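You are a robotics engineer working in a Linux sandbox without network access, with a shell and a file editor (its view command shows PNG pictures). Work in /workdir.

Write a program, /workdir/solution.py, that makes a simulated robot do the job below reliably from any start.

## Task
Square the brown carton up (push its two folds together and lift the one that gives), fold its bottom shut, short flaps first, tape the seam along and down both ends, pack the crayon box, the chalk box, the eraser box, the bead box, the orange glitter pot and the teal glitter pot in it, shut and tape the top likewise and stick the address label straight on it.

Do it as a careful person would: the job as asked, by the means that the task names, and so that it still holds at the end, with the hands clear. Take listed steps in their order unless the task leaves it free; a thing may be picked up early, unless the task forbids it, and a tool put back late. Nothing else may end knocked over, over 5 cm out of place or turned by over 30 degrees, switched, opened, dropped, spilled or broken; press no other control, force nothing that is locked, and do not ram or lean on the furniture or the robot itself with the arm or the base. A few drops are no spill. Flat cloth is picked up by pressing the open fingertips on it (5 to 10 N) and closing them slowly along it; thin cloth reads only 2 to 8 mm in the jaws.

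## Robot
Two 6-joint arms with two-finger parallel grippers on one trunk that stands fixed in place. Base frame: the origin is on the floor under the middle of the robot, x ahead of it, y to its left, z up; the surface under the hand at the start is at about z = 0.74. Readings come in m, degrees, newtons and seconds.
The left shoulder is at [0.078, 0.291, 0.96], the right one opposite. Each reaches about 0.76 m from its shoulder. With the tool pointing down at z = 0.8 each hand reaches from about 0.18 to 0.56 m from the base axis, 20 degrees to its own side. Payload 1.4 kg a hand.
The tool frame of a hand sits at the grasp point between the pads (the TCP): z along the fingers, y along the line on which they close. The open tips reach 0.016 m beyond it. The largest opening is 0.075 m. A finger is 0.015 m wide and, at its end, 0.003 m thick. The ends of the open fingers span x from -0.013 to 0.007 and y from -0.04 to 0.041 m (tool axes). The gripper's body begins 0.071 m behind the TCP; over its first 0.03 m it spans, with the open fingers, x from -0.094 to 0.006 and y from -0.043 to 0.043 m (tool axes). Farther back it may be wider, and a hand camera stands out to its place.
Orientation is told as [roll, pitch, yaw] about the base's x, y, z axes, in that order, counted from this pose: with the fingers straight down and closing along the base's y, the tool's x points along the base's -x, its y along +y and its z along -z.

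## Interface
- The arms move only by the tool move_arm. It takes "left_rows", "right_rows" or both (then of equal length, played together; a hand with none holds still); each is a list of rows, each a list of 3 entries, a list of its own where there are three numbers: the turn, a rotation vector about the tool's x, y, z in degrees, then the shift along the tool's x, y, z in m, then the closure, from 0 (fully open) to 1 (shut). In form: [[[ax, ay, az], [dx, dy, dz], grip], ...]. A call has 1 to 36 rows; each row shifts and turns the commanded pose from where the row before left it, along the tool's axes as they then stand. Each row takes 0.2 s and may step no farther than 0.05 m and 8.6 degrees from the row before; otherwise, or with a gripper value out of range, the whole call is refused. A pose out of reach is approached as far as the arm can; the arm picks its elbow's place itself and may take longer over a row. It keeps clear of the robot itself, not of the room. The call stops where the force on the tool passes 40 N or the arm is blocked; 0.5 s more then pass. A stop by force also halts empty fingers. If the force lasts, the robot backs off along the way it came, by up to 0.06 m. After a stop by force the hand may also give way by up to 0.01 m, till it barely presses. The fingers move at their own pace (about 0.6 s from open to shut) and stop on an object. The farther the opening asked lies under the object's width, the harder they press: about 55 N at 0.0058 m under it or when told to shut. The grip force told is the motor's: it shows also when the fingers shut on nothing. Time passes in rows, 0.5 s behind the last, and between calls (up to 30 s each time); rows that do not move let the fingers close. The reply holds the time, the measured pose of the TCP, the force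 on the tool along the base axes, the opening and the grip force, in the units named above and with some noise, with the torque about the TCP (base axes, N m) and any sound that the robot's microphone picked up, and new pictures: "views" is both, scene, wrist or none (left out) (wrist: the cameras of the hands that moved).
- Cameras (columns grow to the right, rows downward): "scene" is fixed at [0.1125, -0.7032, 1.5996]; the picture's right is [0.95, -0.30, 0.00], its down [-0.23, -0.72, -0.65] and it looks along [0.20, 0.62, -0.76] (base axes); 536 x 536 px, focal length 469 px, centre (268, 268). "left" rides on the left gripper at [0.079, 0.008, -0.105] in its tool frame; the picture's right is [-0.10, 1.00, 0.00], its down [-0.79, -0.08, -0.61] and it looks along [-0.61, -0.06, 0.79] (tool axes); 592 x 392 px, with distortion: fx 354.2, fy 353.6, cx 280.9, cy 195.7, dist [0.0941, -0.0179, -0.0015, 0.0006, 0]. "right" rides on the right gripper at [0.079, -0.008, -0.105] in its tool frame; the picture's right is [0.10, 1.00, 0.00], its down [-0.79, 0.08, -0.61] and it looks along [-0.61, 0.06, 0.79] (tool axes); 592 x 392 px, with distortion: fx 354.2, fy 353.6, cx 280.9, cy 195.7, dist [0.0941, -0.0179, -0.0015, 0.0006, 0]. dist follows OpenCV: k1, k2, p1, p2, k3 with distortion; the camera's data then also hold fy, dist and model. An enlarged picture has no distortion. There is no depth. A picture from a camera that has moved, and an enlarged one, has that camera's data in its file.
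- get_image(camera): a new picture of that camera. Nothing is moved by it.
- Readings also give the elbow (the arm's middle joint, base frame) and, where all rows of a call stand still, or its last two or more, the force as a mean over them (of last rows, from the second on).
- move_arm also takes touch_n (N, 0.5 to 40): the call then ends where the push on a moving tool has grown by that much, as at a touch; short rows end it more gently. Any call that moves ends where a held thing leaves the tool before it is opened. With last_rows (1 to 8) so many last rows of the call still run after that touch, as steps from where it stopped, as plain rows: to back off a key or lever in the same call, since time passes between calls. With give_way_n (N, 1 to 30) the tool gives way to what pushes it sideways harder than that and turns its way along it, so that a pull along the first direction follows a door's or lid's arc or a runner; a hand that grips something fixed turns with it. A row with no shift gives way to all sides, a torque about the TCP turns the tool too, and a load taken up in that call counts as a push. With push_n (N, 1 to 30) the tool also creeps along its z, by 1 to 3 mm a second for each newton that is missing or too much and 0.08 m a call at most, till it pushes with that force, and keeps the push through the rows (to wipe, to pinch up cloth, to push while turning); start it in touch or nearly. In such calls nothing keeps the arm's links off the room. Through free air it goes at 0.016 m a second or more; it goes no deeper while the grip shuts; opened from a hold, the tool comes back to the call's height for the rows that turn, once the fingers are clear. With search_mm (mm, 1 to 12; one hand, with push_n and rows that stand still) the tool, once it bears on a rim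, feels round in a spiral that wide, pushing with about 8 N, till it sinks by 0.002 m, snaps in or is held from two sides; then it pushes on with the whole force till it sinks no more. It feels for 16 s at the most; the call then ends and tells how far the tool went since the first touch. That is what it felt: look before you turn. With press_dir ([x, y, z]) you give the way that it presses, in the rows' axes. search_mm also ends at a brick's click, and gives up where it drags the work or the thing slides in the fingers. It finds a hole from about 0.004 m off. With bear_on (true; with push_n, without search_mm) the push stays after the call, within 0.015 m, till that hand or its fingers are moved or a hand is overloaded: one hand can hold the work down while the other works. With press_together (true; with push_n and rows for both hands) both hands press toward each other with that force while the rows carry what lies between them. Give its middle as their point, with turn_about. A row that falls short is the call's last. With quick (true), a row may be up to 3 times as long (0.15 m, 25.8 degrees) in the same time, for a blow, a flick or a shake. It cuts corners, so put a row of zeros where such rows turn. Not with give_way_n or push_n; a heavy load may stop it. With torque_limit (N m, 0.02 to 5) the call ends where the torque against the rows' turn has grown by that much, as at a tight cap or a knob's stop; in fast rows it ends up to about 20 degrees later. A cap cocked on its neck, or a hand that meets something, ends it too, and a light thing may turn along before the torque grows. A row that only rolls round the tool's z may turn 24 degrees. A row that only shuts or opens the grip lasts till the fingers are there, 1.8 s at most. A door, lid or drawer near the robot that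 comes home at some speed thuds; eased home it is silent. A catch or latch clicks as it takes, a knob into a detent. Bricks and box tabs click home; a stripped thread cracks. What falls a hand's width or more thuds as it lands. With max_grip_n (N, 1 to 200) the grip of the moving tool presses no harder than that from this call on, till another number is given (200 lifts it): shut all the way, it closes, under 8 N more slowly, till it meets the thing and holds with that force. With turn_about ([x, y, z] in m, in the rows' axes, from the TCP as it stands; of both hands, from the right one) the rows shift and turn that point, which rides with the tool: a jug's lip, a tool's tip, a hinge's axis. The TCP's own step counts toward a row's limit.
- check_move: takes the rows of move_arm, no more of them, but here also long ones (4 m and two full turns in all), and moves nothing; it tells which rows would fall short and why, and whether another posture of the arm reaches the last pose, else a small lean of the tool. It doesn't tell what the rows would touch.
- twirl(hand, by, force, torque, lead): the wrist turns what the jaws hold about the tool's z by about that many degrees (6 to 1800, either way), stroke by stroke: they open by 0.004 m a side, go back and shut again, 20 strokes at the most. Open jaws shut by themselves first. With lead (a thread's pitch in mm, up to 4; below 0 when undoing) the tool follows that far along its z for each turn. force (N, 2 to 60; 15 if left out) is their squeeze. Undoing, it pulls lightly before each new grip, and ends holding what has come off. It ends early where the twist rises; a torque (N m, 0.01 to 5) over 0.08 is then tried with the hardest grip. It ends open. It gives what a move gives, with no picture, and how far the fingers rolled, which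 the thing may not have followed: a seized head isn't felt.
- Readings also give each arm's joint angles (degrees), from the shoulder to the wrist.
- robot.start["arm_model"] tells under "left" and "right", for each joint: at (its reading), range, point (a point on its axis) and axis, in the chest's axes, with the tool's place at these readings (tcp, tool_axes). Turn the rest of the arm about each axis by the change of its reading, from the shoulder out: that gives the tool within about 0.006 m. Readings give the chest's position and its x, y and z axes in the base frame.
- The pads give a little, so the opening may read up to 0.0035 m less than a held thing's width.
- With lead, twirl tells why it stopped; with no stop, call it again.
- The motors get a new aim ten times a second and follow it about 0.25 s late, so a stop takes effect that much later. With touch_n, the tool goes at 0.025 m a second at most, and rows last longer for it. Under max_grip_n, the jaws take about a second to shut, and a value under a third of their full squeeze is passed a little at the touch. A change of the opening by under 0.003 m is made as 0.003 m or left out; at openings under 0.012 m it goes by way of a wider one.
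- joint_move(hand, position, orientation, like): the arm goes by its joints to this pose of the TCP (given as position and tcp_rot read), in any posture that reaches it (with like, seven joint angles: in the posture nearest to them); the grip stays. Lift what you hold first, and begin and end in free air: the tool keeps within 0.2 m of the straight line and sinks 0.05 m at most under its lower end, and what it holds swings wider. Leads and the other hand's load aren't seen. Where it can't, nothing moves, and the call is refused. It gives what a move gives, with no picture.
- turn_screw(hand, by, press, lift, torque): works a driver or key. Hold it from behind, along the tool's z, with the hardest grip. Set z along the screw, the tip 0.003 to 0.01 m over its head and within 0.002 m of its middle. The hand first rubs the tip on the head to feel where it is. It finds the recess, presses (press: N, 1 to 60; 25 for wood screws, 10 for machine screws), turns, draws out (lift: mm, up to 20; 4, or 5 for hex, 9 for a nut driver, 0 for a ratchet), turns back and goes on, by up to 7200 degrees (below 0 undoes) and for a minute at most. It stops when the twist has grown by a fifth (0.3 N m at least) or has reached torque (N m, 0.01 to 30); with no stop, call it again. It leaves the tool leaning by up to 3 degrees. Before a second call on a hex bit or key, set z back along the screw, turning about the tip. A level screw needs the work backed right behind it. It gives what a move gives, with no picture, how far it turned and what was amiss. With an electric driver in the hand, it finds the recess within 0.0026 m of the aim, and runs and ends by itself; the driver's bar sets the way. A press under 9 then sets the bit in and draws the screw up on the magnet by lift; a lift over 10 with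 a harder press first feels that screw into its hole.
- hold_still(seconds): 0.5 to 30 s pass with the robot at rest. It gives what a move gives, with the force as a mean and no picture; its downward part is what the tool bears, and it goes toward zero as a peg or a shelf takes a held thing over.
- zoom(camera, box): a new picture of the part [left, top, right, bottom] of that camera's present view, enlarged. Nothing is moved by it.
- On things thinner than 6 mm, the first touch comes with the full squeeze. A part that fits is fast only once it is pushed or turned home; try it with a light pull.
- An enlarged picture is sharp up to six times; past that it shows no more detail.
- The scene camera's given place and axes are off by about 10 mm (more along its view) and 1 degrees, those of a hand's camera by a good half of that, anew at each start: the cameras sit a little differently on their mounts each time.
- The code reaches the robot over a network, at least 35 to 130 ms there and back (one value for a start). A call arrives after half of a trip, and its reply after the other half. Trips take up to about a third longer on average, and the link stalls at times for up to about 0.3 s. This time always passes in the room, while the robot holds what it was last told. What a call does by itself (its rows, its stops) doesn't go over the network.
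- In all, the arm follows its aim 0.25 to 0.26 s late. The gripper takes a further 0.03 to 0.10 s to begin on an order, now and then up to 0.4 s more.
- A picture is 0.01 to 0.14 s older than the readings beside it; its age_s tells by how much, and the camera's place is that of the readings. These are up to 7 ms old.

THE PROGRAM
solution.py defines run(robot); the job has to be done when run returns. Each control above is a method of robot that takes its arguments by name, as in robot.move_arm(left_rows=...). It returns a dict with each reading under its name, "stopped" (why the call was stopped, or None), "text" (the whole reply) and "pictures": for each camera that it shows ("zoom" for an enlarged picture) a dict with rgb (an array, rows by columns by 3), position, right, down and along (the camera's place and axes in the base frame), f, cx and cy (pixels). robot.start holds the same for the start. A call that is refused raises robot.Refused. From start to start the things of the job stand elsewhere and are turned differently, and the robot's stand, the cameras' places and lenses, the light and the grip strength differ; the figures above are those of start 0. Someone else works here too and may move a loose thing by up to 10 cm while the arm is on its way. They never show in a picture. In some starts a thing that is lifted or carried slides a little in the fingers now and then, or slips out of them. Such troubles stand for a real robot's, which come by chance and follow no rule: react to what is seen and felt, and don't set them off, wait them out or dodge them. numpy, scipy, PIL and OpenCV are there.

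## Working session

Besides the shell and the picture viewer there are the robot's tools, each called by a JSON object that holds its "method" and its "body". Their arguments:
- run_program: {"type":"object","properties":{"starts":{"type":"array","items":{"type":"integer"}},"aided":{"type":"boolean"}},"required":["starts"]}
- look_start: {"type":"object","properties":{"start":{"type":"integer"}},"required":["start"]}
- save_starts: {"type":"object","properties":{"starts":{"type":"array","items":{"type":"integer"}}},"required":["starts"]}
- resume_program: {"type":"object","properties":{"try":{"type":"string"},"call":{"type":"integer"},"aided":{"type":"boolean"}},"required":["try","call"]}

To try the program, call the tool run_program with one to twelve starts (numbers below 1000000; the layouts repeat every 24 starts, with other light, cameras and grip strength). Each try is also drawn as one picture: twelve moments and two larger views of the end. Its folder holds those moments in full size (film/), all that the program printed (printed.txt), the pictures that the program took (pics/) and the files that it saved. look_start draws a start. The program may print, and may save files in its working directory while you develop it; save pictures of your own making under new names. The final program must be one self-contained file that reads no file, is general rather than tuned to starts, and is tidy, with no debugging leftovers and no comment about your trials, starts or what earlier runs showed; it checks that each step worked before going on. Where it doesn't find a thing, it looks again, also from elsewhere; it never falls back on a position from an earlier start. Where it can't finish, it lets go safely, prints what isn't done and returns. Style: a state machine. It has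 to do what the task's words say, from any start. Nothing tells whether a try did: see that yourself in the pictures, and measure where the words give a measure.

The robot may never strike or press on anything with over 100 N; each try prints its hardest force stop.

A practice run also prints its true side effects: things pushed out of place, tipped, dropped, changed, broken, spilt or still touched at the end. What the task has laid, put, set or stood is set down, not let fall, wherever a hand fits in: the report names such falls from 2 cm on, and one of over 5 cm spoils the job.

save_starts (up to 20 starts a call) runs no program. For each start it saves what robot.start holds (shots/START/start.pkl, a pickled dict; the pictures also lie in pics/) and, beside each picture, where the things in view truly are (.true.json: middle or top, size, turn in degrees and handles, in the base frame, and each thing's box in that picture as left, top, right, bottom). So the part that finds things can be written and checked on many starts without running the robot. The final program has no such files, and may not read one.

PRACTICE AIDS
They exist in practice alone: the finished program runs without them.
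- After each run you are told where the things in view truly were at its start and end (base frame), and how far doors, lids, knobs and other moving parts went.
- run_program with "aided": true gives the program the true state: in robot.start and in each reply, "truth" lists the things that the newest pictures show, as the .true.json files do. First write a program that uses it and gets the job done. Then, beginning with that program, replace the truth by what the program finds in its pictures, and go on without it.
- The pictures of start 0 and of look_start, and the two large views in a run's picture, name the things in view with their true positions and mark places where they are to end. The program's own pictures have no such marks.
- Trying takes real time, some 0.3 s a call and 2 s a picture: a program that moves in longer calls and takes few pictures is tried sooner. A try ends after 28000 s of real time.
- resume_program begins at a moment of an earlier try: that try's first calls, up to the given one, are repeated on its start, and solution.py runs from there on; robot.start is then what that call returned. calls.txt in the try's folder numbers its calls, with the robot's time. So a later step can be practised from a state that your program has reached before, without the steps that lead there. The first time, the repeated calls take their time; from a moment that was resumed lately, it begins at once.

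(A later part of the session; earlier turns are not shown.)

```bash
cd /workdir; cat src/h_job.py
```

```text
# ---------------------------------------------------------------- laying out the work

def work_spot(card, on_table):
    """The carton as it is to stand: in easy reach, well on the table and clear of the card."""
    def cost(carton):
        return abs(carton.pose.p[0] - .47) + 10 * (max(.13 - on_table(carton.pose.p), 0) + max(.04 - gap(carton.hull, [card]), 0))

    return min((standing(x, -.05 - .5 * max(x - .47, 0), -38) for x in np.arange(.43, .531, .005)), key=cost)


def work_zones(carton, beside=.14):
    """What must be free round the carton, for the hands and for the gun."""
    ground = level(*carton.pose.p[:2], TABLE, carton.pose.yaw)
    return [block(ground, (-.2, -.14, 0), (.15, beside, .06)), block(ground, (-.2, -.04, 0), (.22, .04, .06))]


def squaring_room(body, flat, work):
    squaring = Squaring(body, flat)
    return min(squaring.room, StandingUp(body, squaring.lying(65), work._replace(corner=65)).room)


def squaring_spot(body, flat, work):
    """The place nearest to the flat carton where it can be squared and stood up."""
    places = [level(x, y, TABLE, yaw) for x in (.43, .45, .47, .49) for y in (0, .04, .08, .12) for yaw in (-100, -90, -80)]
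    places = [place for place in places if gap(moved(FLAT, place), [body.things["card"]]) > .015]
    places.sort(key=lambda place: norm(place.p - flat.p) + .002 * abs(wrap(place.yaw - flat.yaw)))
    rooms = []
    for place in [flat] + places:
        rooms.append(squaring_room(body, place, work))
        if rooms[-1] > (8 if place is flat else 11):
            break
    log("  squaring rooms", ints(rooms))
    return ([flat] + places)[int(np.argmax(rooms))]


# ---------------------------------------------------------------- the job

ANY_CARD = block(BASE, (.6, -.45, .7), (1.2, .4, 1.04))
SQUARE, LABEL_ON, GUN_BACK = "square the carton up", "stick the label on", "put the tape gun back"
SHUT_END = {end: f"fold the {end} shut and tape it" for end in ("bottom", "top")}
PACK = {name: f"pack the {name}" for name in GOODS}


class Job:
    """The state machine. Each state does one step, checks it and names the next state.

    After trouble the hands let go and draw back, and the state begins again with a new look."""

    TRIES = {"make_room": 16, "place_flat": 14, "square": 8, "pack": 24, "true_up": 8, "centre": 40, "lean": 8, "fold": 8, "tape": 6}

    def __init__(self, robot):
        self.body = Body(robot)
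        self.eyes = Eyes(self.body)
        self.state, self.visits = "find_carton", Counter()
        self.todo = [SQUARE, SHUT_END["bottom"], *PACK.values(), SHUT_END["top"], LABEL_ON]
        self.flat = self.flat_goal = self.carton = self.work = None
        self.gun_home = self.gun_rest = self.gun_grip = self.in_hand = None

    def step(self):
        self.visits[self.state] += 1
        if self.visits[self.state] > self.TRIES.get(self.state, 4):
            raise Trouble(f"no progress in state {self.state}")
        try:
            self.state = getattr(self, self.state)()
        except (Trouble, self.body.robot.Refused) as trouble:
            print(f"{self.state}: {trouble}"); log("TROUBLE", self.state, trouble)
            self.let_go()

    def let_go(self):
        """Put down what is held, stop pressing, and draw the hands back."""
        body = self.body
        if "gun" not in body.things and self.gun_rest is not None and holds_gun(body):
            self.lay_gun(self.gun_rest)
        if self.in_hand and body.left.width > .02:
            self.put_aside()
        self.in_hand = None
        for hand, arm in body.arms.items():
            arm.carry()
            body.move(**{hand: [FREE] + [closure(arm.width + .02)] * 3 * arm.pinching}, max_grip_n=200)
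        for hand in HANDS:
            body.leave(hand)
        body.park(*HANDS)

    def done(self, step):
        if step in self.todo:
            self.todo.remove(step)

    @property
    def end(self):
        """The end of the carton that is being shut."""
        return "bottom" if SHUT_END["bottom"] in self.todo else "top"

    def see_carton(self, **doubt):
        carton = self.eyes.carton(self.carton, **doubt) or self.eyes.carton(self.carton, **{**doubt, "spread": .05, "turn": 20})
        if carton is None:
            raise Trouble("the carton is not as expected")
        self.carton = carton
        return carton

    # -------------------------------------------------------------- getting ready

    def find_carton(self):
        body = self.body
        body.move(left=0.0, right=0.0)
        body.things["card"] = ANY_CARD
        self.flat = self.eyes.flat()
        self.eyes.seek("card")
        return "calibrate"

    def calibrate(self):
        body, sightings = self.body, {}
        for hand, arm in body.arms.items():
            sightings[hand] = []
            for pose in calibration_poses(body, hand, self.flat, 11):
                body.travel(hand, pose)
                body.wait(.5)
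                camera = body.picture(hand)
                edges = aligned_on_flat(camera, self.flat)
                if edges is not None:
                    sightings[hand].append(Sighting(arm.q - WIND_UP * arm.strain, camera, edges))
            body.park(hand)
        before, self.flat = self.flat, self.eyes.flat(self.flat)
        camera = body.look(self.flat.p, .28)
        edges = aligned_on_flat(camera, self.flat)
        if not near(before, self.flat, .005, 1.5) or edges is None or min(map(len, sightings.values())) < 6:
            return "calibrate"
        self.flat, misfits = calibrate(body, self.flat, sightings, [Sighting(None, camera, edges)]); log("calibrated", {h: len(s) for h, s in sightings.items()}, np.round(misfits, 1), self.flat.p, self.flat.yaw)
        return "survey"

    def survey(self):
        body, eyes = self.body, self.eyes
        eyes.table = None
        missing = eyes.seek("card", "gun", "feeder", *GOODS)
        if missing:
            raise Trouble("not to be seen: " + ", ".join(missing))
        self.work = work_spot(body.things["card"], eyes.on_table)
        self.flat = eyes.flat(self.flat)
        self.flat_goal = squaring_spot(body, self.flat, self.work); log("  work", self.work.pose.p, "flat", self.flat.p, round(self.flat.yaw), "->", self.flat_goal.p, round(self.flat_goal.yaw))
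        return "shift_gun"

    def zones(self, beside=.14):
        """What must be kept free for the steps to come."""
        zones = work_zones(self.work, beside)
        if SQUARE in self.todo:
            zones += [moved(FLAT, frame) for frame in sliding_way(self.flat, self.flat_goal, FLAT, self.body.things["card"])]
            zones.append(block(self.flat_goal, (-.225, -.09, 0), (.225, .09, .06)))
        return zones

    def fetch_gun(self, grip=None):
        """Take the gun up in this grip, or in the plain one that reaches it."""
        body, eyes = self.body, self.eyes
        for _ in range(4):
            gun = eyes.places["gun"] if "gun" in body.things else eyes.find("gun")
            chosen = grip or plain_grip(body, gun)
            over_gun(body, gun, chosen)
            if eyes.confirm("gun", "right") and take_gun(body, eyes.places["gun"], chosen):
                return chosen
            body.right.carry()
        raise Trouble("the tape gun could not be taken")

    def lay_gun(self, place):
        lay_gun(self.body, place)
        self.eyes.note("gun", place)
        if not self.eyes.confirm("gun", "right"):
            raise Trouble("the tape gun does not lie where it was put")

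    def shift_gun(self):
        """Lay the gun out of the way, and turned so that it can be taken for taping."""
        body, eyes = self.body, self.eyes
        self.gun_grip = self.fetch_gun()
        self.gun_rest = eyes.places["gun"]
        if self.gun_home is None:
            self.gun_home = eyes.places["gun"]
            self.todo.append(GUN_BACK)
        self.gun_rest = gun_rest(body, self.gun_grip, self.zones() + body.surroundings, eyes.on_table)
        self.lay_gun(self.gun_rest)
        body.park("right")
        return "make_room"

    def take(self, name, to_pack):
        """Take up one of the goods; tell whether the jaws hold it."""
        body, eyes = self.body, self.eyes
        grip, _ = best_grip(body, name, eyes.places[name], to_pack)
        over_good(body, name, eyes.places[name], grip)
        if not eyes.confirm(name, "left"):
            return False
        self.in_hand = name
        if not pick(body, name, eyes.places[name], grip):
            raise Trouble(f"the {name} is not held")
        return True

    def put_aside(self):
        body, good = self.body, GOODS[self.in_hand]
        spots = grid((.27, .18), (.6, .56), .02, TABLE).reshape(-1, 3)
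        gaps = np.min([distance_to(zone, spots) for zone in self.zones(.17)] + [self.eyes.on_table(spots)], 0)
        place = set_aside(body, self.in_hand, spots[gaps > good.size[0] / 2 + .025, :2])
        self.eyes.note(self.in_hand, place)
        self.in_hand = None

    def make_room(self):
        """Move the goods that lie in the way of the work."""
        for name in GOODS:
            if name not in self.body.things:
                self.eyes.find(name)
            if gap(self.body.things[name], self.zones(.17)) < .008:
                if self.take(name, False):
                    self.put_aside()
                return "make_room"
        self.body.park("left")
        return "place_flat"

    # -------------------------------------------------------------- opening the carton

    def place_flat(self):
        body = self.body
        self.flat = self.eyes.flat(self.flat)
        if near(self.flat, self.flat_goal, .01, 4) or squaring_room(body, self.flat, self.work) > 8:
            return "square"
        way = sliding_way(self.flat, self.flat_goal, FLAT, body.things["card"])
        count = slide(body, way, FLAT, FLAT_CLAMPS, vec(5, 0, -2))
        if not count:
            raise Trouble("the flat carton cannot be slid into reach")
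        self.flat = way[count - 1]
        body.things["carton"] = moved(FLAT, self.flat)
        body.park(*HANDS)
        return "place_flat"

    def square(self):
        body = self.body
        squaring = Squaring(body, self.flat)
        width, force = ((.012, 18), (.015, 21), (.009, 21))[(self.visits["square"] - 1) % 3]
        squaring.reach(width)
        if not near(self.eyes.flat(self.flat), self.flat, .006, 2) or not squaring.pop(force):
            return "place_flat"
        squaring.open(); dbg("opened")
        self.carton = squaring.lying(62)
        return "stand_up"

    def stand_up(self):
        body = self.body
        body.things["carton"] = self.carton
        body.park("right")
        lying = self.see_carton(spread=.02, shear=14)
        if lying.corner < 15:
            return "place_flat"
        upright = self.work._replace(corner=lying.corner)
        standing_up = StandingUp(body, lying, upright); log("  stand", standing_up.option, round(standing_up.room))
        standing_up.reach()
        if not standing_up.pinch():
            raise Trouble("the flap is not between the jaws")
        standing_up.lift(); dbg("stood")
        self.carton = upright
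        return "true_up"

    def true_up(self):
        """Bring the tube to its spot and square it, with the far flap leaned in as a brace."""
        carton = self.see_carton(spread=.02, turn=10, shear=12)
        lean_far_flap(self.body, carton, truing_shapes(carton, self.work)); dbg("trued")
        self.carton = self.work.folded([FAR], 25)
        return "crease"

    def crease(self):
        body, carton = self.body, self.see_carton(shear=10, bend=(6, 15, 6, 6))
        if carton.upper[FAR] < 10 or not near(carton.pose, self.work.pose, .025, 8):
            self.let_go()
            return "true_up"
        crease_far_flap(body, carton); dbg("creased")
        self.carton = body.things["carton"] = carton.folded([FAR], 60)._replace(corner=90.0)
        body.move(left=[closure(.045)] * 3 + [body.left.aimed.shifted(.045 * Z)], speed=.08)
        body.park(*HANDS)
        carton = self.see_carton(shear=6, bend=(6, 15, 6, 6))
        if carton.upper[FAR] < 42 or abs(carton.corner - 90) > 9:
            return "crease"
        self.done(SQUARE)
        return "centre"

    # -------------------------------------------------------------- shutting and taping an end

    def fold(self):
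        body, carton = self.body, self.carton
        folding = Folding(body, carton._replace(corner=90.0))
        folding.short_flaps(body)
        folding.left_flap(body)
        folding.right_flap(body)
        self.carton = carton._replace(corner=90.0, upper=SHUT)
        if min(self.see_carton(bend=(0, 0, 15, 15)).upper) < 78:
            raise Trouble("the flaps are not shut")
        return "tape"

    def tape(self):
        body, carton = self.body, self.carton._replace(upper=SHUT)
        self.fetch_gun(REVERSED)
        taping = Taping(body, carton)
        taping.begin(); dbg("begun")
        taping.hold_down(carton); dbg("held")
        taping.finish(); dbg("cut")
        self.lay_gun(self.gun_rest)
        body.move(left=[FREE, body.left.aimed.shifted(.04 * Z)])
        body.park(*HANDS)
        return "check_tape"

    def check_tape(self):
        carton = self.see_carton(bend=(0, 0, 15, 15)); tape_views(self, carton)
        if min(carton.upper) < 78:
            raise Trouble("the tape does not hold the flaps")
        end = self.end
        self.carton = carton._replace(upper=SHUT)
        self.done(SHUT_END[end])
        return "turn" if end == "bottom" else "label"

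    def turn(self):
        turn_over(self.body, self.carton)
        self.carton = standing(*self.carton.pose.p[:2], self.carton.pose.yaw, lower=SHUT)
        self.see_carton(spread=.02, turn=8)
        return "centre"

    def slide_carton(self, goal):
        body, carton = self.body, self.carton
        shape = moved(carton.hull, carton.pose.inverse())
        way = sliding_way(carton.pose, level(*goal.p[:2], carton.pose.p[2], goal.yaw), shape, body.things["card"])
        count = slide(body, way, shape, CARTON_CLAMPS, 4 * X)
        if not count:
            raise Trouble("the carton cannot be slid")
        self.carton = body.things["carton"] = carton._replace(pose=way[count - 1])
        self.see_carton()

    def centre(self):
        if not near(self.carton.pose, self.work.pose, .018, 7):
            self.slide_carton(self.work.pose)
            return "centre"
        if self.end == "top" and set(PACK.values()) & set(self.todo):
            return "pack"
        return "lean" if self.carton.upper[FAR] < 10 else "fold"

    def pack(self):
        body = self.body
        name = next(name for name, step in PACK.items() if step in self.todo)
        place = self.eyes.places[name] if name in body.things else self.eyes.find(name)
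        to_pack = best_grip(body, name, place, True)[1] > 6
        if not self.take(name, to_pack):
            return "pack"
        if not to_pack:
            self.put_aside()
            return "pack"
        put_in(body, self.carton, name)
        self.in_hand = None
        self.done(PACK[name])
        self.see_carton(spread=.006, turn=3); inside_view(self)
        return "centre"

    def lean(self):
        self.body.park("left")
        lean_far_flap(self.body, self.carton)
        self.carton = self.carton.folded([FAR], 25)
        self.body.park("right")
        self.see_carton(bend=(6, 15, 6, 6))
        return "centre"

    # -------------------------------------------------------------- the label, and clearing up

    def label(self):
        body, eyes = self.body, self.eyes
        body.travel("right", body.lookout("right", eyes.places["feeder"].shifted(.075 * Z).p, .25))
        if not eyes.confirm("feeder", "right"):
            return "label"
        labelling = Labelling(body, eyes.places["feeder"].shifted(.075 * Z), self.carton)
        labelling.take(); label_view(self, labelling, "taken")
        labelling.bring(); label_view(self, labelling, "laid")
        labelling.stick(); label_view(self, labelling, "stuck")
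        labelling.smooth()
        body.park(*HANDS); label_view(self, labelling, "smoothed")
        self.done(LABEL_ON)
        return "return_gun"

    def return_gun(self):
        body, carton = self.body, self.see_carton(bend=(0,) * 4)

        def in_the_way(shift):
            hull = Block(carton.hull.pose.shifted(shift), carton.hull.half)
            room = min(1000 * gun_room(self.gun_home, [hull]), grip_rooms(body, [self.gun_home], [self.gun_grip], [hull])[0] + 4)
            return room < (22 if shift.any() else 10) - 15 * (grip_rooms(body, [self.gun_home], [self.gun_grip])[0] < 18)

        shift = next(y * Y for y in np.arange(0, .3, .01) if y > .28 or not in_the_way(y * Y))
        if shift.any():
            self.slide_carton(carton.pose.shifted(shift))
            return "return_gun"
        self.fetch_gun(self.gun_grip)
        self.lay_gun(self.gun_home)
        body.park(*HANDS)
        self.done(GUN_BACK)
        return None
```

```bash
cd /workdir; cat dev/devlib.py; cat dev/b.sh dev/l.sh dev/y1.py dev/y4.py
```

```text
# ======== development harness
import base64, pickle, time, traceback, zlib, inspect
np.set_printoptions(precision=3, suppress=True, linewidth=220)
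LOG = open('log.txt', 'w')
TROUBLES = []
def log(*a):
    if a and a[0] == 'TROUBLE':
        TROUBLES.append(a); arms('trouble'); snap('trouble', None if 'carton' in SPY.job.body.things else vec(.45, 0, .8), .35)
    print(*a, file=LOG, flush=True)
RESUME = None
class Spy:
    def __init__(self, robot, calls=0):
        self._r = robot; self.start = robot.start; self.Refused = robot.Refused; self.calls = calls; self.truth = {}; self.clock = robot.start.get('clock', 0); self.job = None; self.verbose = False; self.last = robot.start
        self.note(robot.start)
    def note(self, r):
        self.clock = r.get('clock', self.clock)
        for t in r.get('truth') or []:
            self.truth[t['name']] = dict(t, call=self.calls)
        if 'left_position' in r: self.last = r
    def __getattr__(self, name):
        f = getattr(self._r, name)
        def call(**k):
            r = f(**k); self.calls += 1; self.note(r)
            extra = [l for l in r['text'].split('\n') if name not in ('zoom', 'get_image') and not l.startswith(('left_', 'right_', 'chest', 'clock', 'left joints allow', 'right joints allow', 'truth', 'stops so far'))]
            if r['stopped'] or extra: log('  #%d t%.0f %s !!' % (self.calls, self.clock, name), r['stopped'] or '', ' ; '.join(extra)[:300])
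            return r
        return call
SPY = None
def arms(tag='', hands=HANDS):
    b = SPY.job.body
    log('#%d t%.0f %s' % (SPY.calls, SPY.clock, tag), ' | '.join('%s %s e%s r%s f%s w%.0f F%.0f L%s' % (h[0], ints(1000 * b.arms[h].tip), ints(1000 * (b.arms[h].tip - b.arms[h].aimed @ TIP)), ints(rotvec(b.arms[h].pose.R @ b.arms[h].aimed.R.T)), ints(b.arms[h].felt), 1000*b.arms[h].width, norm(SPY.last[h+'_wrist_force']), ints(10*b.arms[h].lead[1:4])) for h in hands))
def ints(v):
    return '(' + ','.join('%d' % round(x) for x in v) + ')'
def carton_truth():
    s = ''; T = SPY.truth
    for n, t in sorted(T.items(), key=lambda kv: kv[0].split()[::-1]):
        if n.startswith('brown carton') and 'now' in t and t['call'] >= SPY.calls - 1:
            w = n.split()[2:]; k = w[1][0]
            if k == 'w' or abs(t['now']) > 4: s += ' %s%s:%.0f' % (dict(back='K', front='F', left='L', right='R')[w[0]], k, t['now'])
    b = T.get('brown carton inside')
    return s + (' in %s %s' % (ints(1000 * vec(*b['top'])), b.get('yaw')) if b and b['call'] >= SPY.calls - 1 else '')
def keep(c, tag='', parts=(), points=()):
    im = np.clip(c.rgb, 0, 255).astype(np.uint8)[..., ::-1].copy()
    for part in parts: cv2.polylines(im, [cv2.convexHull(np.rint(16 * np.clip(c.project(part), -2000, 3000)).astype(np.int32))], True, (255, 0, 255), 1, cv2.LINE_AA, 4)
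    cv2.imwrite('s%04d_%s.jpg' % (SPY.calls, str(tag).replace(' ', '_')), im, [1, 88])
def dump(cam, tag, **more):
    d = dict(rgb=cv2.imencode('.jpg', np.clip(cam.rgb, 0, 255).astype(np.uint8), [1, 96])[1], p=cam.pose.p, R=cam.pose.R, f=cam.f, c=cam.c, dist=cam.dist, call=SPY.calls, truth=SPY.truth,
             q={h: (a.q, a.errors, a.width) for h, a in SPY.job.body.arms.items()}, **{k: pack(v) for k, v in more.items()})
    pickle.dump(d, open('d%04d_%s.pkl' % (SPY.calls, str(tag).replace(' ', '_')), 'wb'))
def true_place(name):
    t = SPY.truth.get({'gun': 'red tape gun', 'feeder': 'address label', 'card': 'leaflet'}.get(name, name))
    if not t or 'yaw' not in t: return None, ''
    P = level(*t['centre'][:2], TABLE, t['yaw'] + (90 if name in ('feeder', 'card') else 0))
    return (P @ level(-.0965, 0, 0, 0) if name == 'card' else P), ('' if t['call'] >= SPY.calls - 2 else ' old') + (' tilt %s' % t['tilt'] if t.get('tilt', 0) > 5 and name != 'card' else '')
def seen(name, fit, cameras, guess=None, doubt=None):
    if name == 'flat':
        return log('   #%d flat' % SPY.calls, ints(1000 * fit.p[:2]), round(fit.yaw, 1))
    q = 'o%.2f c%.2f s%.2f' % fit[1:]; F = fit.found
    if name == 'carton':
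        log('   #%d carton' % SPY.calls, *(() if F is None else (ints(1000 * F.pose.p), round(F.pose.yaw), 'th%.0f' % F.corner, ints(F.upper))), q, '|', carton_truth())
        keep(cameras[-1], SPY.job.state, [] if F is None else panel_corners(F)); dump(cameras[-1], SPY.job.state, guess=guess, doubt=doubt, found=F)
        return
    T, note = true_place(name); e = ''
    if T is not None and F is not None: e = 'err %s %d%s' % (ints(1000 * (F.p - T.p)[:2]), 0 if 'pot' in name else round(wrap(F.yaw - T.yaw, 180 if name in GOODS else 360)), note)
    log('   #%d %s' % (SPY.calls, name), *(() if F is None else (ints(1000 * F.p[:2]), round(F.yaw))), q, e)
    if SPY.job.state not in ('survey', 'find_carton') or name == 'card':
        for k, c in enumerate(cameras):
            keep(c, '%s%d' % (name, k), [] if F is None else [p for l in layers_at(LOOKS[name], F) for p in l]); dump(c, '%s%d' % (name, k), found=F)
def snap(tag='', at=None, size=.26):
    job = SPY.job; C = job.body.things.get('carton')
    c = job.body.look(C.pose.p + .03 * Z if at is None else at, size); log('   #%d %s' % (SPY.calls, tag), carton_truth()); keep(c, tag); return c
SNAPS = False
def dbg(t):
    arms(t)
    if SNAPS: snap(t)
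def fitlog(tag, guess, **doubt):
    c = SPY.job.body.look(guess.pose.p + .03 * Z, .26); f = locate_carton([c], guess, **{**dict(spread=.015, turn=8, shear=10, bend=(8, 15, 8, 8)), **doubt}); F = f.found
    log('   #%d %s' % (SPY.calls, tag), ints(1000 * F.pose.p), round(F.pose.yaw), 'th%.0f' % F.corner, ints(F.upper), 'o%.2f c%.2f s%.2f' % f[1:], '|', carton_truth()); keep(c, tag, panel_corners(F)); return F
def tape_views(job, C):
    body = job.body; dump(body.look(C.pose.p + .04 * Z, .15), 'tape_top', carton=C)
    for h, x in (('left', -1), ('right', 1)):
        c = body.view(h, C.pose @ vec(x * .11, 0, .02), .22, C.pose.R @ vec(x, 0, .5)); keep(c, 'tape_' + h); dump(c, 'tape_' + h, carton=C); body.park(h)
def inside_view(job):
    C = job.carton
    for n in GOODS:
        t = SPY.truth.get(n)
        if t and PACK[n] not in job.todo and t['call'] >= SPY.calls - 1: log('      ', n, ints(1000 * C.pose.local(t['centre'])), round(wrap(t['yaw'] - C.pose.yaw, 180)), t.get('tilt'))
    if not set(PACK.values()) & set(job.todo):
        c = job.body.view('left', C.pose.p, .3); keep(c, 'inside'); dump(c, 'inside', carton=C)
def label_view(job, A, tag):
    F = A.label if tag == 'taken' else A.place
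    c = job.body.look(F.p, .15); keep(c, 'label_' + tag); dump(c, 'label_' + tag, place=F, hold=A.hold); t = SPY.truth.get('address label')
    if t and t['call'] == SPY.calls: log('    label', tag, ints(1000 * F.local(vec(*t['centre']))), 'yaw %.1f' % wrap(t['yaw'] + 90 - F.yaw, 180), 'tilt', t['tilt'])
def pack(o):
    if isinstance(o, tuple) and hasattr(o, '_fields'): return ('__nt__', type(o).__name__, [pack(v) for v in o])
    if isinstance(o, dict): return {k: pack(v) for k, v in o.items()}
    if isinstance(o, list): return [pack(v) for v in o]
    if isinstance(o, tuple): return ('__t__', [pack(v) for v in o])
    if hasattr(o, '__dict__') and type(o).__name__ in globals(): return ('__o__', type(o).__name__, pack({k: v for k, v in o.__dict__.items() if k not in ('robot', 'left', 'right') and not (k == 'body' and type(o).__name__ != 'Job')}))
    return o
def checkpoint():
    job = SPY.job; job.body.scene.rgb = np.zeros(job.body.scene.rgb.shape, np.uint8)
    open('ck_%04d_%s.pkl' % (SPY.calls, job.state), 'wb').write(zlib.compress(pickle.dumps((SPY.calls, pack(job), SPY.truth))))
    log('== %s #%d t%.0f wall %.0f' % (job.state, SPY.calls, SPY.clock, time.time() - T0))
def unpack_state(o):
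    if isinstance(o, dict): return {k: unpack_state(v) for k, v in o.items()}
    if isinstance(o, list): return [unpack_state(v) for v in o]
    if isinstance(o, tuple):
        if o[0] == '__nt__': return globals()[o[1]](*unpack_state(o[2]))
        if o[0] == '__t__': return tuple(unpack_state(o[1]))
        x = object.__new__(globals()[o[1]]); x.__dict__.update(unpack_state(o[2])); return x
    return o
def begin(robot):
    global SPY, T0
    T0 = time.time()
    if RESUME:
        calls, packed, truth = pickle.loads(zlib.decompress(base64.b64decode(RESUME)))
        SPY = Spy(robot, calls); job = unpack_state(packed); body = job.eyes.body = job.body; body.robot = SPY; SPY.truth = {**truth, **SPY.truth}
        body.left, body.right = body.arms['left'], body.arms['right']; job.visits = Counter(job.visits)
        if 'left_position' in robot.start: body.read(robot.start)
    else:
        SPY = Spy(robot); job = Job(SPY)
    SPY.job = job
    return job
def drive(job, until=(), troubles=2):
    n0 = len(TROUBLES)
    while job.state and job.state not in until and len(TROUBLES) - n0 <= troubles:
        checkpoint(); job.step()
    checkpoint()
def run(robot):
    job = begin(robot)
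    try:
        experiment(job, job.body)
    except Exception:
        log(traceback.format_exc()); print('failed:', traceback.format_exc()[-120:])
    log('end #%d t%.0f wall %.0f' % (SPY.calls, SPY.clock, time.time() - T0), job.todo); print('state', job.state, 'todo', len(job.todo))
#!/bin/bash
# usage: dev/b.sh experiment.py [checkpoint.pkl] ; builds solution.py with the dev harness
cd /workdir; cat src/*.py > tmp/lib.py; cat src/*.py dev/devlib.py "$1" > solution.py
if [ -n "$2" ]; then echo "RESUME = '$(base64 -w0 $2)'" >> solution.py; echo "resume: $2"; fi
python3 -m py_compile solution.py
#!/bin/bash
# show log of newest run and montage of its snapshots: dev/l.sh cols scale [glob...]
cd /workdir; d=$(dev/last.sh); cd $d; echo $d; python3 /workdir/dev/short.py log.txt
c=${1:-3}; s=${2:-0.7}; shift; shift
if [ $# -gt 0 ]; then f=$(for g in "$@"; do ls s*$g*.jpg; done); else f=$(ls s*.jpg); fi
rm -f /workdir/tmp/m.png; [ -n "$f" ] && python3 /workdir/dev/mont.py /workdir/tmp/m.png $c $s $f
def experiment(job, body):
    drive(job, troubles=1)
def experiment(job, body):
    global SNAPS
    drive(job, until=('fold',), troubles=0)
    SNAPS=True
    if not TROUBLES: drive(job, until=('tape',), troubles=0)
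```

```bash
cd /workdir; cat src/g3_tape.py src/g4_turn.py src/g1_square.py
```

```text
# ---------------------------------------------------------------- the tape gun
#
# The gun's frame: x toward its nose, z up from the plate that it lies on. To tape, the hand must hold the
# handle with its camera toward the nose, which the wrist only manages once the gun has been laid askew.

ROLLER, ROLLER_RADIUS = vec(.143, -.05, .029), .012
GUN_BALLS = vec((.137, -.051, .014, .014), (.137, -.051, .042, .014), (.105, -.035, .028, .028), (.032, .009, .028, .056),
                (-.06, -.017, .029, .016), (-.1, -.017, .029, .016), (-.142, -.017, .029, .016))
END, LEG = LONG / 2 + SKIN, .042


def gun_grip(tilt, turn=0):
    return tip_at(vec(-.055, -.017, .005), rot(Y, -tilt) @ rot(Z, turn) @ DOWN)


REVERSED = gun_grip(10, 180)


def gun_room(gun, obstacles):
    return min((distance_to(box, gun @ GUN_BALLS[:, :3]) - GUN_BALLS[:, 3]).min() for box in obstacles)


def grip_rooms(body, places, grips, obstacles=()):
    """For each place of the gun, the least room that the hand has for taking it in these grips."""
    return body.easiest("right", [[(place @ grip).shifted(up * Z) for grip in grips for up in (0, .07)] for place in places],
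                        obstacles, width=.05)


def plain_grip(body, gun):
    """The most upright grip that reaches the gun where it lies."""
    grips = [gun_grip(tilt) for tilt in (10, 16, 22, 28)]
    return max(grips, key=lambda grip: min(grip_rooms(body, [gun], [grip])[0], 8))


def gun_rest(body, grip, obstacles, on_table):
    """A free place where the gun can be laid down in this grip and taken up in the reversed one."""
    places = [level(x, y, TABLE, yaw) for x in np.arange(.21, .6, .015) for y in np.arange(-.63, -.1, .015)
              for yaw in (*range(-100, -20, 5), *range(20, 111, 5))]
    places = [place for place in places if on_table(place @ vec((-.03, -.02, 0), (.05, .03, 0), (.06, -.04, 0))).min() > .005]
    places = [place for place, room in zip(places, grip_rooms(body, places, [grip, REVERSED])) if room > 6]
    balls = np.array([place @ GUN_BALLS[:, :3] for place in places])
    gaps = np.min([(distance_to(box, balls) - GUN_BALLS[:, 3]).min(1) for box in obstacles], 0)
    rooms = grip_rooms(body, places, [grip, REVERSED], obstacles)
    best = np.argmax(np.minimum(1000 * gaps, 30) + np.minimum(rooms, 20) - 30 * ((gaps < .008) | (rooms < 6)))
    log("  gun rest", places[best].p, round(places[best].yaw), round(1000 * gaps[best]), round(rooms[best]))
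    return places[best]


def over_gun(body, gun, grip):
    body.approach("right", (gun @ grip).shifted(.07 * Z), closure(.05), 0)


def holds_gun(body):
    return .014 < body.right.width < .028


def take_gun(body, gun, grip):
    """From above the gun, take it up; tell whether the jaws hold its handle."""
    pose, arm = gun @ grip, body.right
    body.move(right=pose.shifted(.025 * Z))
    body.settle("right")
    body.move(right=pose, speed=.05)
    body.settle("right", tries=1)
    body.move(right=[1, 1, 1, 1], max_grip_n=200); arms("gun", ["right"])
    if not holds_gun(body):
        body.move(right=[closure(.05)] * 3 + [pose.shifted(.07 * Z)])
        return False
    del body.things["gun"]
    arm.carry(arm.pose.inverse() @ gun, GUN_BALLS, 4.3, vec(.02, 0, .028))
    body.move(right=pose.shifted(.07 * Z), speed=.08)
    return holds_gun(body)


def lay_gun(body, gun):
    arm = body.right
    pose = gun @ arm.held.inverse()
    body.travel("right", pose.shifted(.07 * Z))
    body.move(right=pose.shifted(.015 * Z), speed=.1)
    body.settle("right")
    body.move(right=pose, speed=.04)
    arm.carry()
    body.move(right=[pose] + [closure(.05)] * 3 + [pose.shifted(.07 * Z)], speed=.1)


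class Taping:
    """The gun's way over a shut carton. In the seam's frame x runs from the far end to the near end and z is
    the height over the lid; the gun leans into the way that it goes."""

    def __init__(self, body, carton):
        self.body, self.arm = body, body.right
        self.seam = carton.pose @ level(0, 0, HINGE_HEIGHT[LEFT] + SKIN, 180)
        self.trim = np.zeros(3)
        self.arm.presses_at = self.arm.held @ ROLLER

    def pose(self, x, z, lean):
        R = np.column_stack([-sin(lean) * X - cos(lean) * Z, sin(lean) * Z - cos(lean) * X, Y])
        return self.seam @ Pose(vec(x, 0, z) + self.trim - R @ ROLLER, R) @ self.arm.held.inverse()

    @property
    def roller(self):
        return self.seam.local(self.arm.pose @ self.arm.presses_at)

    def roll(self, x, z, lean, push_x=0.0, push_z=0.0):
        """Go to a place, pressing. What the soft arm falls short of it across the push is added next time."""
        push = vec(push_x, 0, push_z)
        self.body.move(right=(self.pose(x, z, lean), self.seam.R @ push), speed=.05)
        short = vec(x, 0, z) - self.roller
        self.trim = np.clip(self.trim + .6 * (short - dot(short, unit(push)) * unit(push)), -.025, .025)
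        log("  #%d" % self.body.robot.calls, ints(vec(1000 * x, 1000 * z, lean, push_x, push_z)), ints(1000 * self.roller), "trim", ints(1000 * self.trim))

    def begin(self):
        """Up the far wall, over its edge and on until the roller holds both flaps."""
        wall = -END - ROLLER_RADIUS
        self.body.approach("right", self.pose(wall - .03, -LEG, -15), None, 0)
        self.body.move(right=self.pose(wall - .014, -LEG, -15), speed=.05)
        self.body.settle("right")
        self.roll(wall, -LEG, -15, 3)
        wall = self.roller[0]
        for z in (-LEG, -.028, -.015):
            self.roll(wall, z, -15, 5)
        for z in np.arange(-.006, .02, .004):
            self.roll(wall, z, -10, 4)
            if self.roller[0] > wall + .007:
                break
        self.trim[2] = 0
        self.roll(max(self.roller[0], wall + .015), ROLLER_RADIUS, -5, 1, -3)
        self.trim[0] = 0
        for x in (-.085, -.065, -.04, -.02):
            if x > self.roller[0] or x == -.02:
                self.roll(x, ROLLER_RADIUS, 25 + 250 * x, 0, -6)

    def finish(self):
        """Along the seam, over the near edge and down the wall; then tip the blade into the tape."""
        for x in (.01, .045, .075, END - .01):
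            self.roll(x, ROLLER_RADIUS, 25 + 250 * x, 0, -6)
        top = self.roller[2]
        for _ in range(12):
            x, _, z = self.roller
            if z < top - ROLLER_RADIUS - .005:
                break
            round_edge = np.degrees(np.arccos(np.clip(1 - (top - z - .002) / ROLLER_RADIUS, 0, 1)))
            ahead = min(round_edge + 20, 90)
            self.roll(x + .007 * cos(ahead), z - .007 * sin(ahead), 52, -3 * sin(round_edge), -3 * cos(round_edge))
        wall, self.trim[0] = self.roller[0], 0
        for z in (-.015, -.03, -LEG):
            self.roll(wall, min(z, self.roller[2]), 52, -9)
        for lean in (38, 25):
            self.roll(wall, -LEG, lean, -7)
        self.body.move(right=[(self.pose(wall + .035, -.04, 25), FREE), self.pose(wall + .04, .05, 25)], speed=.08)

    def hold_down(self, carton):
        """Move the left hand from the seam to the left flap, to hold the carton against the gun."""
        ways = stack([self.pose(*key) for key in ((-.02, .012, 20), (.04, .012, 35), (.09, .012, 48), (.12, .01, 52), (.12, -LEG, 52))])
        put_finger(self.body, "left", [self.seam @ vec(0, -.06, .002)], carton, 18, self.arm.angles(ways))


# ---------------------------------------------------------------- turning the carton over

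AXLE = vec(-.085, 0, .02)


def axle_height(carton, angle):
    """How high the axle is while the carton, turned end over end by this much, touches the table."""
    corners = carton.pose.local(corners_of(carton.hull)) - AXLE
    return -(corners @ rot(Y, angle).T)[:, 2].min()


def turn_over(body, carton):
    """Two fingertips on the long walls make an axle. Lifted by it the carton swings onto its end, and led
    on with a little weight it rolls over the edge onto its bottom."""
    ground = level(*carton.pose.p[:2], TABLE, carton.pose.yaw)
    inward = ground.R[:, 1]
    angles = np.array([0, 15, 32, 54, 54, 64, 76, 88, 98, 108, 120, 140, 160, 180])
    lifts = np.array([0, 0, 0, .015, .015] + [-.005] * 8 + [-.002])
    heights = np.array([axle_height(carton, angle) for angle in angles])
    rolled = np.cumsum(np.r_[0, heights[1:] * np.radians(np.diff(np.clip(angles, 60, 118)))])
    along = AXLE[0] + rolled + (-2 * AXLE[0] - rolled[-1]) * np.minimum(angles / 54, 1)
    axles = ground @ np.c_[along, 0 * along, heights + lifts]
    sweep = block(ground, (-.3, -SHORT / 2 - SKIN, 0), (.2, SHORT / 2 + SKIN, .3))
    ways = {}
    for hand in HANDS:
        points = axles + SIDE[hand] * (SHORT / 2 + SKIN + .005) * inward
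        keys = [0, 3, 7, 10, 13]
        turning = Slerp(keys, Rotation.from_matrix(
            smoothest(body.rooms(hand, points[keys], [TABLE_TOP] + body.surroundings, [[sweep]] * len(keys)))))
        ways[hand] = [tip_at(point, turning(k).as_matrix()) for k, point in enumerate(points)]
        body.approach(hand, ways[hand][0].shifted(.02 * SIDE[hand] * inward), 1, 0)
    left, right = ways["left"], ways["right"]
    body.move(left[0], right[0], speed=.04)
    body.move([-6 * inward] * 2, [6 * inward] * 2); dbg(0)
    for k in range(1, len(angles)):
        body.move(left[k], right[k], speed=.08); dbg(angles[k])
    body.move([FREE, left[-1].shifted(.025 * inward)], [FREE, right[-1].shifted(-.025 * inward)], speed=.06)


# ---------------------------------------------------------------- sliding, squaring and standing up

FLAT = block(BASE, (-.18, -.1215, 0), (.18, .1215, .013))
FLAT_CLAMPS = [(vec(-.184, 0, .003), vec(.184, 0, .003))] + [
    (vec(x, .125, .003), vec(x, -.125, .003)) for x in (-.12, -.065, 0, .065, .12)]
CARTON_CLAMPS = [(vec(-LONG / 2 - .006, 0, 0), vec(LONG / 2 + .006, 0, 0))] + [
    (vec(x, SHORT / 2 + .006, 0), vec(x, -SHORT / 2 - .006, 0)) for x in (-.06, 0, .06)]


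def sliding_way(start, goal, shape, card):
    """Frames from one place to another, bent away from the card. `shape` is the thing's block in its frame."""
    way = [start]
    steps = int(max(norm(goal.p - start.p) / .02, abs(wrap(goal.yaw - start.yaw)) / 8)) + 1
    for step in range(steps):
        way.append(start.toward(goal, (step + 1) / steps))
        while gap(moved(shape, way[-1]), [card]) < .012:
            way[-1] = way[-1].shifted(-.003 * X)
    return way


def slide(body, way, shape, clamps, press):
    """Clamp a thing between a fingertip of each hand and slide it through frames, as far as the arms allow.

    `press` is the force toward the other finger (x) and upward (z). Returns how many frames it has come by."""
    touched = [[TABLE_TOP, moved(shape, frame)] for frame in way]
    plans = []
    for clamp in clamps + [clamp[::-1] for clamp in clamps]:
        spots = np.array([frame @ np.array(clamp) for frame in way])
        apart = (spots[:, 0] - spots[:, 1])[:, 1] > -.03
        if apart[:2].all():
            rooms = [body.rooms(hand, spots[:, k], body.surroundings, touched) for k, hand in enumerate(HANDS)]
            least = np.minimum.accumulate(np.where(apart, np.min([room.max(1) for room in rooms], 0), -9))
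            count = int((least > 6).sum())
            plans.append((count + .01 * least[count - 1], count, spots, rooms))
    for _, count, spots, rooms in sorted(plans, key=lambda plan: -plan[0]):
        if count < 2:
            break
        inward = unit((spots[:count, ::-1] - spots[:count]) * vec(1, 1, 0))
        poses = [[tip_at(*both) for both in zip(spots[:, k], smoothest(rooms[k][:count], -25 * inward[:, k] @ ATTITUDES[:, :, 2].T))]
                 for k in range(2)]
        gaps = [body.clearance("left", body.left.angles(left)[None], [], body.right.angles(right), 0)[0]
                for left, right in zip(*poses)]
        count = int((np.minimum.accumulate(gaps) > .003).sum())
        if count < 2:
            continue
        log("  slide", count, "of", len(way), ints(1000 * way[0].local(spots[0, 0])), ints(1000 * np.array(gaps)))
        for k, hand in enumerate(HANDS):
            body.approach(hand, poses[k][0].shifted(.02 * Z - .016 * inward[0, k]), 1, 0)
        body.move(*([poses[k][0].shifted(-.016 * inward[0, k]), poses[k][0]] for k in range(2)), speed=.04)
        body.move(*([(pose, press[0] * toward + press[2] * Z) for pose, toward in zip(poses[k][:count], inward[:, k])]
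                    for k in range(2)), speed=.06, spin=20)
        last = [poses[k][count - 1].shifted(-.016 * inward[count - 1, k]) for k in range(2)]
        body.move(*([FREE, pose, pose.shifted(.02 * Z)] for pose in last), speed=.06)
        return count
    return 0


class Squaring:
    """The left fingertip backs the fold that stays; the right one pushes the other fold, lifts it and leads
    it over the top, well beyond square, because the board springs back.

    The layers part only if both folds are pushed just between them. So each hand slides in on the table,
    leaning so far, and with its jaws so wide, that the leading edge of a fingertip is at that height."""

    OPENING = ((35, 10), (45, 6), (60, 4), (75, 3), (90, 2), (105, 2))
    PITCHES = (-20, -10, 0, 10, 20, 30)

    def __init__(self, body, flat):
        self.body, self.flat, self.pitch, self.room = body, flat, {}, 99.0
        for hand, keys in (("left", lambda: [self.above("left"), self.backing(15), self.backing(105), *self.retreat("left")]),
                           ("right", lambda: [self.above("right"), self.finger("right", .2, .003, 30),
                                              *map(self.leading, (45, 90, 134)), *self.retreat("right")])):
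            ways = []
            for self.pitch[hand] in self.PITCHES:
                ways.append(keys())
            rooms = body.easiest(hand, ways, [body.things["card"], body.things["feeder"]], width=0)
            best = np.argmin(crowding(rooms[:, None], 14) + np.abs(self.PITCHES))
            self.pitch[hand], self.room = self.PITCHES[best], min(self.room, rooms[best])

    def finger(self, hand, x, z, lean):
        R, pitch = rot(Z, 90) @ rot(X, lean) @ DOWN, self.pitch[hand]
        return self.flat @ tip_at(vec(x, 0, z) - .007 * abs(sin(pitch)) * R[:, 2], R @ rot(Y, pitch))

    def above(self, hand, height=.05):
        return self.finger(hand, -.197, height, -35) if hand == "left" else self.finger(hand, .203, height, 30)

    @staticmethod
    def fold(corner):
        """Where the fold that stays is: it is pushed along, to keep the other in reach."""
        return -.18 + .065 * min(corner - 15, 75) / 75

    def backing(self, corner):
        return self.finger("left", self.fold(corner) - .004, .003, -35 - 10 * (corner - 15) / 90)

    def leading(self, corner):
        return self.finger("right", self.fold(corner) + LONG + SHORT * cos(corner) + .002 * sin(corner),
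                           .002 + SHORT * sin(corner), np.interp(corner, [0, 90, 135], [30, 40, 35]))

    def retreat(self, hand):
        if hand == "left":
            return [self.finger("left", self.fold(90) - x, z, lean) for x, z, lean in ((.034, .02, -45), (.074, .06, -35), (.12, .1, -25))]
        return [self.leading(134).shifted(self.flat.R @ vec(x, 0, z)) for x, z in ((.01, .03), (.06, .075), (.16, .09))]

    def lying(self, corner):
        middle = vec(self.fold(90) + LONG / 2 + SHORT / 2 * cos(corner), 0, SKIN + SHORT / 2 * sin(corner))
        return Carton(self.flat @ Pose(middle, rot(X, 90)), corner, OPEN, OPEN)

    def reach(self, width):
        self.body.travel("left", self.above("left"), 1)
        self.body.travel("right", self.above("right"), closure(width))

    def pop(self, force):
        """Push the folds together and lift one; tell whether it gave, and else lay it down again."""
        body, along = self.body, self.flat.R[:, 0]
        left, right = (lambda *key, hand=hand: self.finger(hand, *key) for hand in HANDS)
        body.move(self.above("left", .015), self.above("right", .017))
        body.settle("left", "right")
        body.move([(self.above("left", .001), -2 * Z), left(-.184, .001, -35), *[force * along - 2 * Z] * 2],
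                  [(self.above("right", .003), -3 * Z), right(.188, .003, 30), *[-force * along - 3 * Z] * 2], speed=.04)
        flat_span = norm(body.left.tip - body.right.tip); arms("pressed %.1f" % (1000 * flat_span))
        body.move(right=[(right(.186, .03, 30), -force * along), right(.178, .062, 30)], speed=.035); arms("lifted %.1f" % (1000 * norm(body.left.tip - body.right.tip)))
        if norm(body.left.tip - body.right.tip) < flat_span - .003:
            return True
        body.move([3 * along, (self.above("left", .015), FREE)],
                  [(right(.188, .008, 30), -3 * along), (self.above("right", .017), FREE)], speed=.05)
        return False

    def open(self):
        body, along = self.body, self.flat.R[:, 0]
        body.move([(self.backing(corner), force * along) for corner, force in self.OPENING],
                  [(self.leading(corner), 1, -force * along - 3 * Z * (corner > 70)) for corner, force in self.OPENING],
                  speed=.07); dbg("at 105")
        body.move([(pose, FREE) for pose in self.retreat("left")], -3.5 * Z)
        body.move(right=[self.leading(corner) for corner in (115, 125, 134)], speed=.08); dbg("at 134")
        body.move(right=[(pose, FREE) for pose in self.retreat("right")], speed=.1)


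class StandingUp:
    """The left hand pinches the bottom flap that lies on top, lifts the tube by it and stands it on its other end."""

    PARTS = (.15, .25, .35, .42, .5, .6, .7, .8, .9, 1)

    def __init__(self, body, lying, upright):
        self.body, self.start, self.end = body, lying.hinge(LEFT), upright.hinge(LEFT)
        self.turn, self.axis = wrap(upright.pose.yaw - lying.pose.yaw), lying.pose.R[:, 0]
        options = [(bend, lean, side, skew) for bend in (15, 25, 35, 45) for lean in (-15, 0, 15) for side in (1, -1)
                   for skew in range(-45, 46, 15)]
        rooms = body.easiest("left", [[self.before(option)] + [self.pose(part, option) for part in (0, .35, .6, .9, 1)]
                                      for option in options], body.surroundings, width=.02)
        best = np.argmin(crowding(rooms[:, None], 12) + [1.5 * bend - .6 * lean for bend, lean, *_ in options])
        self.option, self.room = options[best], rooms[best]

    def pose(self, part, option):
        bend, lean, side, skew = option
        R = rot(Z, self.turn * np.interp(part, [.3, .9], [0, 1])) @ rot(self.axis, -np.interp(part, [0, .7, 1], [0, 85, 90]))
        p = self.start.p + np.interp(part, [.15, .9], [0, 1]) * (self.end.p - self.start.p)
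        p[2] = np.interp(part, [0, .15, .35, .5, .7, .9, 1], [self.start.p[2], .95, .985, .985, .955, .93, self.end.p[2]])
        flap = Pose(p, R @ self.start.R @ rot(Y, -np.interp(part, [0, .3, 1], [bend, 10, lean])))
        return flap @ Pose(vec(0, .02, .048), axes(sin(skew) * Y - cos(skew) * Z, y=side * X))

    def before(self, option):
        return self.pose(0, option).shifted(.06 * self.start.R[:, 2] - .008 * Z)

    def reach(self):
        self.body.approach("left", self.before(self.option), 0, 0)

    def pinch(self):
        on = self.pose(0, self.option)
        self.body.move(left=[on.shifted(-.005 * Z), on, 1, 1, 1, 1], speed=.06)
        return .001 < self.body.left.width < .008

    def lift(self):
        body = self.body
        body.move(left=[self.pose(part, self.option) for part in self.PARTS], speed=.1, spin=30)
        body.settle("left", tries=1)
        body.move(left=[closure(.04)] * 3)
        body.move(left=body.left.aimed.shifted(.06 * Z), speed=.08)
```

```bash
cd /workdir; cat runs/099_start14/log.txt | cut -c1-260 | tail -60; grep -n "near the other" -r runs/*/log.txt | cut -c1-250
```

```text
== crease #148 t266 wall 0
   #150 carton (476,-53,861) -38 th89 (-2,26,-2,1) o0.94 c1.85 s0.85 |  Rb:22 Kw:91 Lw:89 in (473,-53,904) -38.0
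  stance F (0.015, 21, -15) (16,13,16,13,18,17,13)
#161 t292 creased l (480,41,965) e(2,0,0) r(-1,0,1) f(-1,0,1) w2 F4 L(-10,9,-10) | r (489,-13,977) e(-1,-1,-8) r(0,1,0) f(0,0,4) w0 F2 L(-10,-9,-10)
   #165 carton (468,-52,861) -35 th88 (3,62,3,-8) o0.92 c1.77 s1.00 |  in (470,-50,901) -35.0
== centre #165 t305 wall 70
== fold #165 t305 wall 70
== fold #165 t305 wall 70
  stance F (0.02, 21, -15) (21,18,18,18,18,16,15,15)
  stance N (0.02, 12, -5) (27,27,25,23,20,16,18,19)
  hold left L (-0.09, 64, -1) (37,35,32,26,26,16,17)
  hold left R (0.05, -32, 1) (19,25,30,36,20,33,30)
  attitude right (15,18,9,19,20,19,20,9,7,19,20,19,20,19,20) (29,51,-81)
#174 t325 near l (241,562,938) e(-1,0,4) r(1,0,0) f(-1,0,-1) w45 F3 L(10,-9,10) | r (398,8,914) e(-26,5,7) r(2,6,1) f(3,1,-12) w0 F11 L(-10,9,-10)
   #175 near  Kb:-7 Lb:73 Rb:62 Kw:93 Lw:87 in (469,-49,901) -35.0
#190 t350 toe l (456,47,903) e(0,-4,1) r(-1,0,0) f(4,-2,-7) w36 F6 L(10,9,-20) | r (458,11,906) e(1,-2,1) r(0,-1,0) f(-1,1,-4) w0 F10 L(10,-9,8)
   #191 toe  Kb:-7 Lb:110 Rb:103 Kw:93 Lw:87 in (474,-48,901) -34.0
#192 t351 foot l (445,65,953) e(4,-3,0) r(0,-1,0) f(-14,11,9) w36 F2 L(-10,-9,10) | r (458,11,896) e(6,-6,-8) r(-1,-1,-1) f(-1,2,-6) w0 F11 L(-10,9,-10)
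   #193 foot  Kb:-7 Lb:102 Rb:114 Kw:93 Lw:87 in (474,-49,901) -34.0
#197 t360 68 l (414,30,925) e(0,1,1) r(-3,0,1) f(-5,1,1) w2 F5 L(10,9,-10) | r (475,-5,987) e(-4,-2,-13) r(-1,2,0) f(1,0,3) w0 F3 L(-10,7,-10)
   #198 68  Kb:67 Lb:87 Rb:89 Kw:92 Lw:88 in (470,-49,905) -34.0
#202 t368 above l (413,31,924) e(-1,2,0) r(-2,0,1) f(-4,1,0) w2 F4 L(10,9,-10) | r (533,-60,953) e(-3,-2,-6) r(0,1,0) f(-2,0,3) w0 F3 L(-18,-8,9)
#203 t369 on l (411,30,923) e(-3,1,-1) r(0,0,0) f(-3,1,-1) w2 F4 L(10,9,-10) | r (539,-56,935) e(3,3,6) r(1,-1,0) f(1,1,-5) w0 F11 L(-18,9,-10)
   #204 on  Kb:69 Lb:88 Rb:89 Kw:92 Lw:88 Rw:88 in (467,-49,901) -35.0
#205 t372 out l (373,-4,937) e(2,-2,-6) r(0,0,0) f(-4,2,0) w21 F5 L(-10,9,10) | r (539,-55,934) e(3,4,5) r(1,-1,0) f(0,1,-5) w0 F9 L(-18,9,-10)
   #206 out  Kb:69 Lb:88 Rb:89 Kw:92 Lw:88 Rw:88 in (466,-49,901) -35.0
#207 t373 flat l (372,-3,937) e(2,-1,-6) r(0,0,0) f(-4,2,-1) w21 F5 L(-10,9,10) | r (537,-55,916) e(-1,1,4) r(1,-1,1) f(1,2,-9) w0 F8 L(10,9,-10)
#208 t374 pinned l (372,-3,937) e(2,-1,-6) r(0,0,0) f(-4,2,-1) w21 F5 L(-10,9,10) | r (538,-55,916) e(0,1,4) r(1,-1,1) f(1,2,-15) w0 F13 L(10,9,-10)
   #209 pinned  Kb:90 Lb:90 Rb:90 Kw:92 Lw:88 Rw:88 in (466,-50,901) -35.0
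  #210 t382 move_arm !! stopped in row 25 (left hand): the arm was blocked (arm near the other arm); the commanded pose is now the measured one stopped in row 25 (left hand): the arm was blocked (arm near the other arm); the commanded pose is now the measured 
#210 t382 trouble l (384,-68,1008) e(0,0,0) r(0,0,0) f(0,0,0) w44 F8 L(0,0,0) | r (540,-53,921) e(2,3,9) r(2,-1,1) f(1,2,-16) w0 F4 L(10,9,-10)
   #211 trouble  Kb:90 Lb:90 Rb:90 Kw:92 Rw:88 in (467,-49,901) -35.0
TROUBLE fold stopped in row 25 (left hand): the arm was blocked (arm near the other arm); the commanded pose is n
== fold #217 t398 wall 198
end #217 t398 wall 198 ['fold the bottom shut and tape it', 'pack the crayon box', 'pack the chalk box', 'pack the eraser box', 'pack the bead box', 'pack the orange glitter pot', 'pack the teal glitter pot', 'fold the top shut and tape it', 'stick the label o
runs/036_start14/log.txt:10:  #120 t177 move_arm !! stopped in row 1 (left hand): the arm was blocked (arm near the other arm); the commanded pose is now the measured one stops so far: 1 ; stopped in row 1 (left hand): the arm was blocked (arm near t
runs/036_start14/log.txt:23:  #126 t180 move_arm !! stopped in row 1 (left hand): the arm was blocked (arm near the other arm); the commanded pose is now the measured one left hand out of reach, approached as far as the arm can: row 1 (row 1: the arm
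runs/099_start14/log.txt:30:  #210 t382 move_arm !! stopped in row 25 (left hand): the arm was blocked (arm near the other arm); the commanded pose is now the measured one stopped in row 25 (left hand): the arm was blocked (arm near the other arm); t
runs/099_start14/log.txt:33:TROUBLE fold stopped in row 25 (left hand): the arm was blocked (arm near the other arm); the commanded pose is n
```

```bash
cd /workdir; cat > dev/y6.py <<'EOF'
def experiment(job, body):
    robot = SPY._r; r = robot.start
    for h, a in body.arms.items():
        a.errors = np.zeros(22); a.read(r); a.sent = read_pose(r, h); a.aim = a.q; a.lead = a.bias = np.zeros(6)
    L, R = body.left, body.right
    log('q', L.q, R.q, L.width, R.width)
    body.move(left=L.aimed.shifted(vec(-.02, .10, .04)))
    log('q', L.q, R.q)
    rng = np.random.default_rng(0); out = []
    theirs, tr = R.balls(R.q[None]); theirs = theirs[0]
    n = 0
    while len(out) < 140 and n < 20000:
        n += 1
        k = rng.choice([3, 4, 5, 6, 7, 8] + list(range(9, len(tr), 5)))
        Rm = L.sent.R @ from_rotvec(rng.normal(size=3) * 35)
        P = Pose(theirs[k] + rng.normal(size=3) * .07, Rm)
        q = joint_angles('left', P)
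        qs = joint_angles('left', stack([L.sent.toward(P, t) for t in np.linspace(0, 1, 12)]))
        if room_in_joints(qs).min() < 6: continue
        m, rr = L.balls(qs)
        if (distance_to(STAND, m[:, 4:]) - .03).min() < 0 or m[:, :, 2].min() < .8: continue
        g = (np.linalg.norm(m[:, :, None] - theirs, axis=-1) - rr[:, None] - tr).min((1, 2))
        if not (0.0 < g[-1] < .06) or g[-1] > g.min() + .001: continue
        step = L.sent.inverse() @ P
        t = robot.check_move(left_rows=[[rotvec(step.R).tolist(), step.p.tolist(), float(L.grip)]])['text']
        out.append((P.p, P.R, q, t))
        if len(out) < 7: log(round(1000 * g[-1]), t[:400])
    pickle.dump((L.sent.p, L.sent.R, L.width, R.q, R.width, out), open('probe.pkl', 'wb'))
EOF
dev/b.sh dev/y6.py runs/099_start14/ck_0165_fold.pkl
```

```text
resume: runs/099_start14/ck_0165_fold.pkl
```

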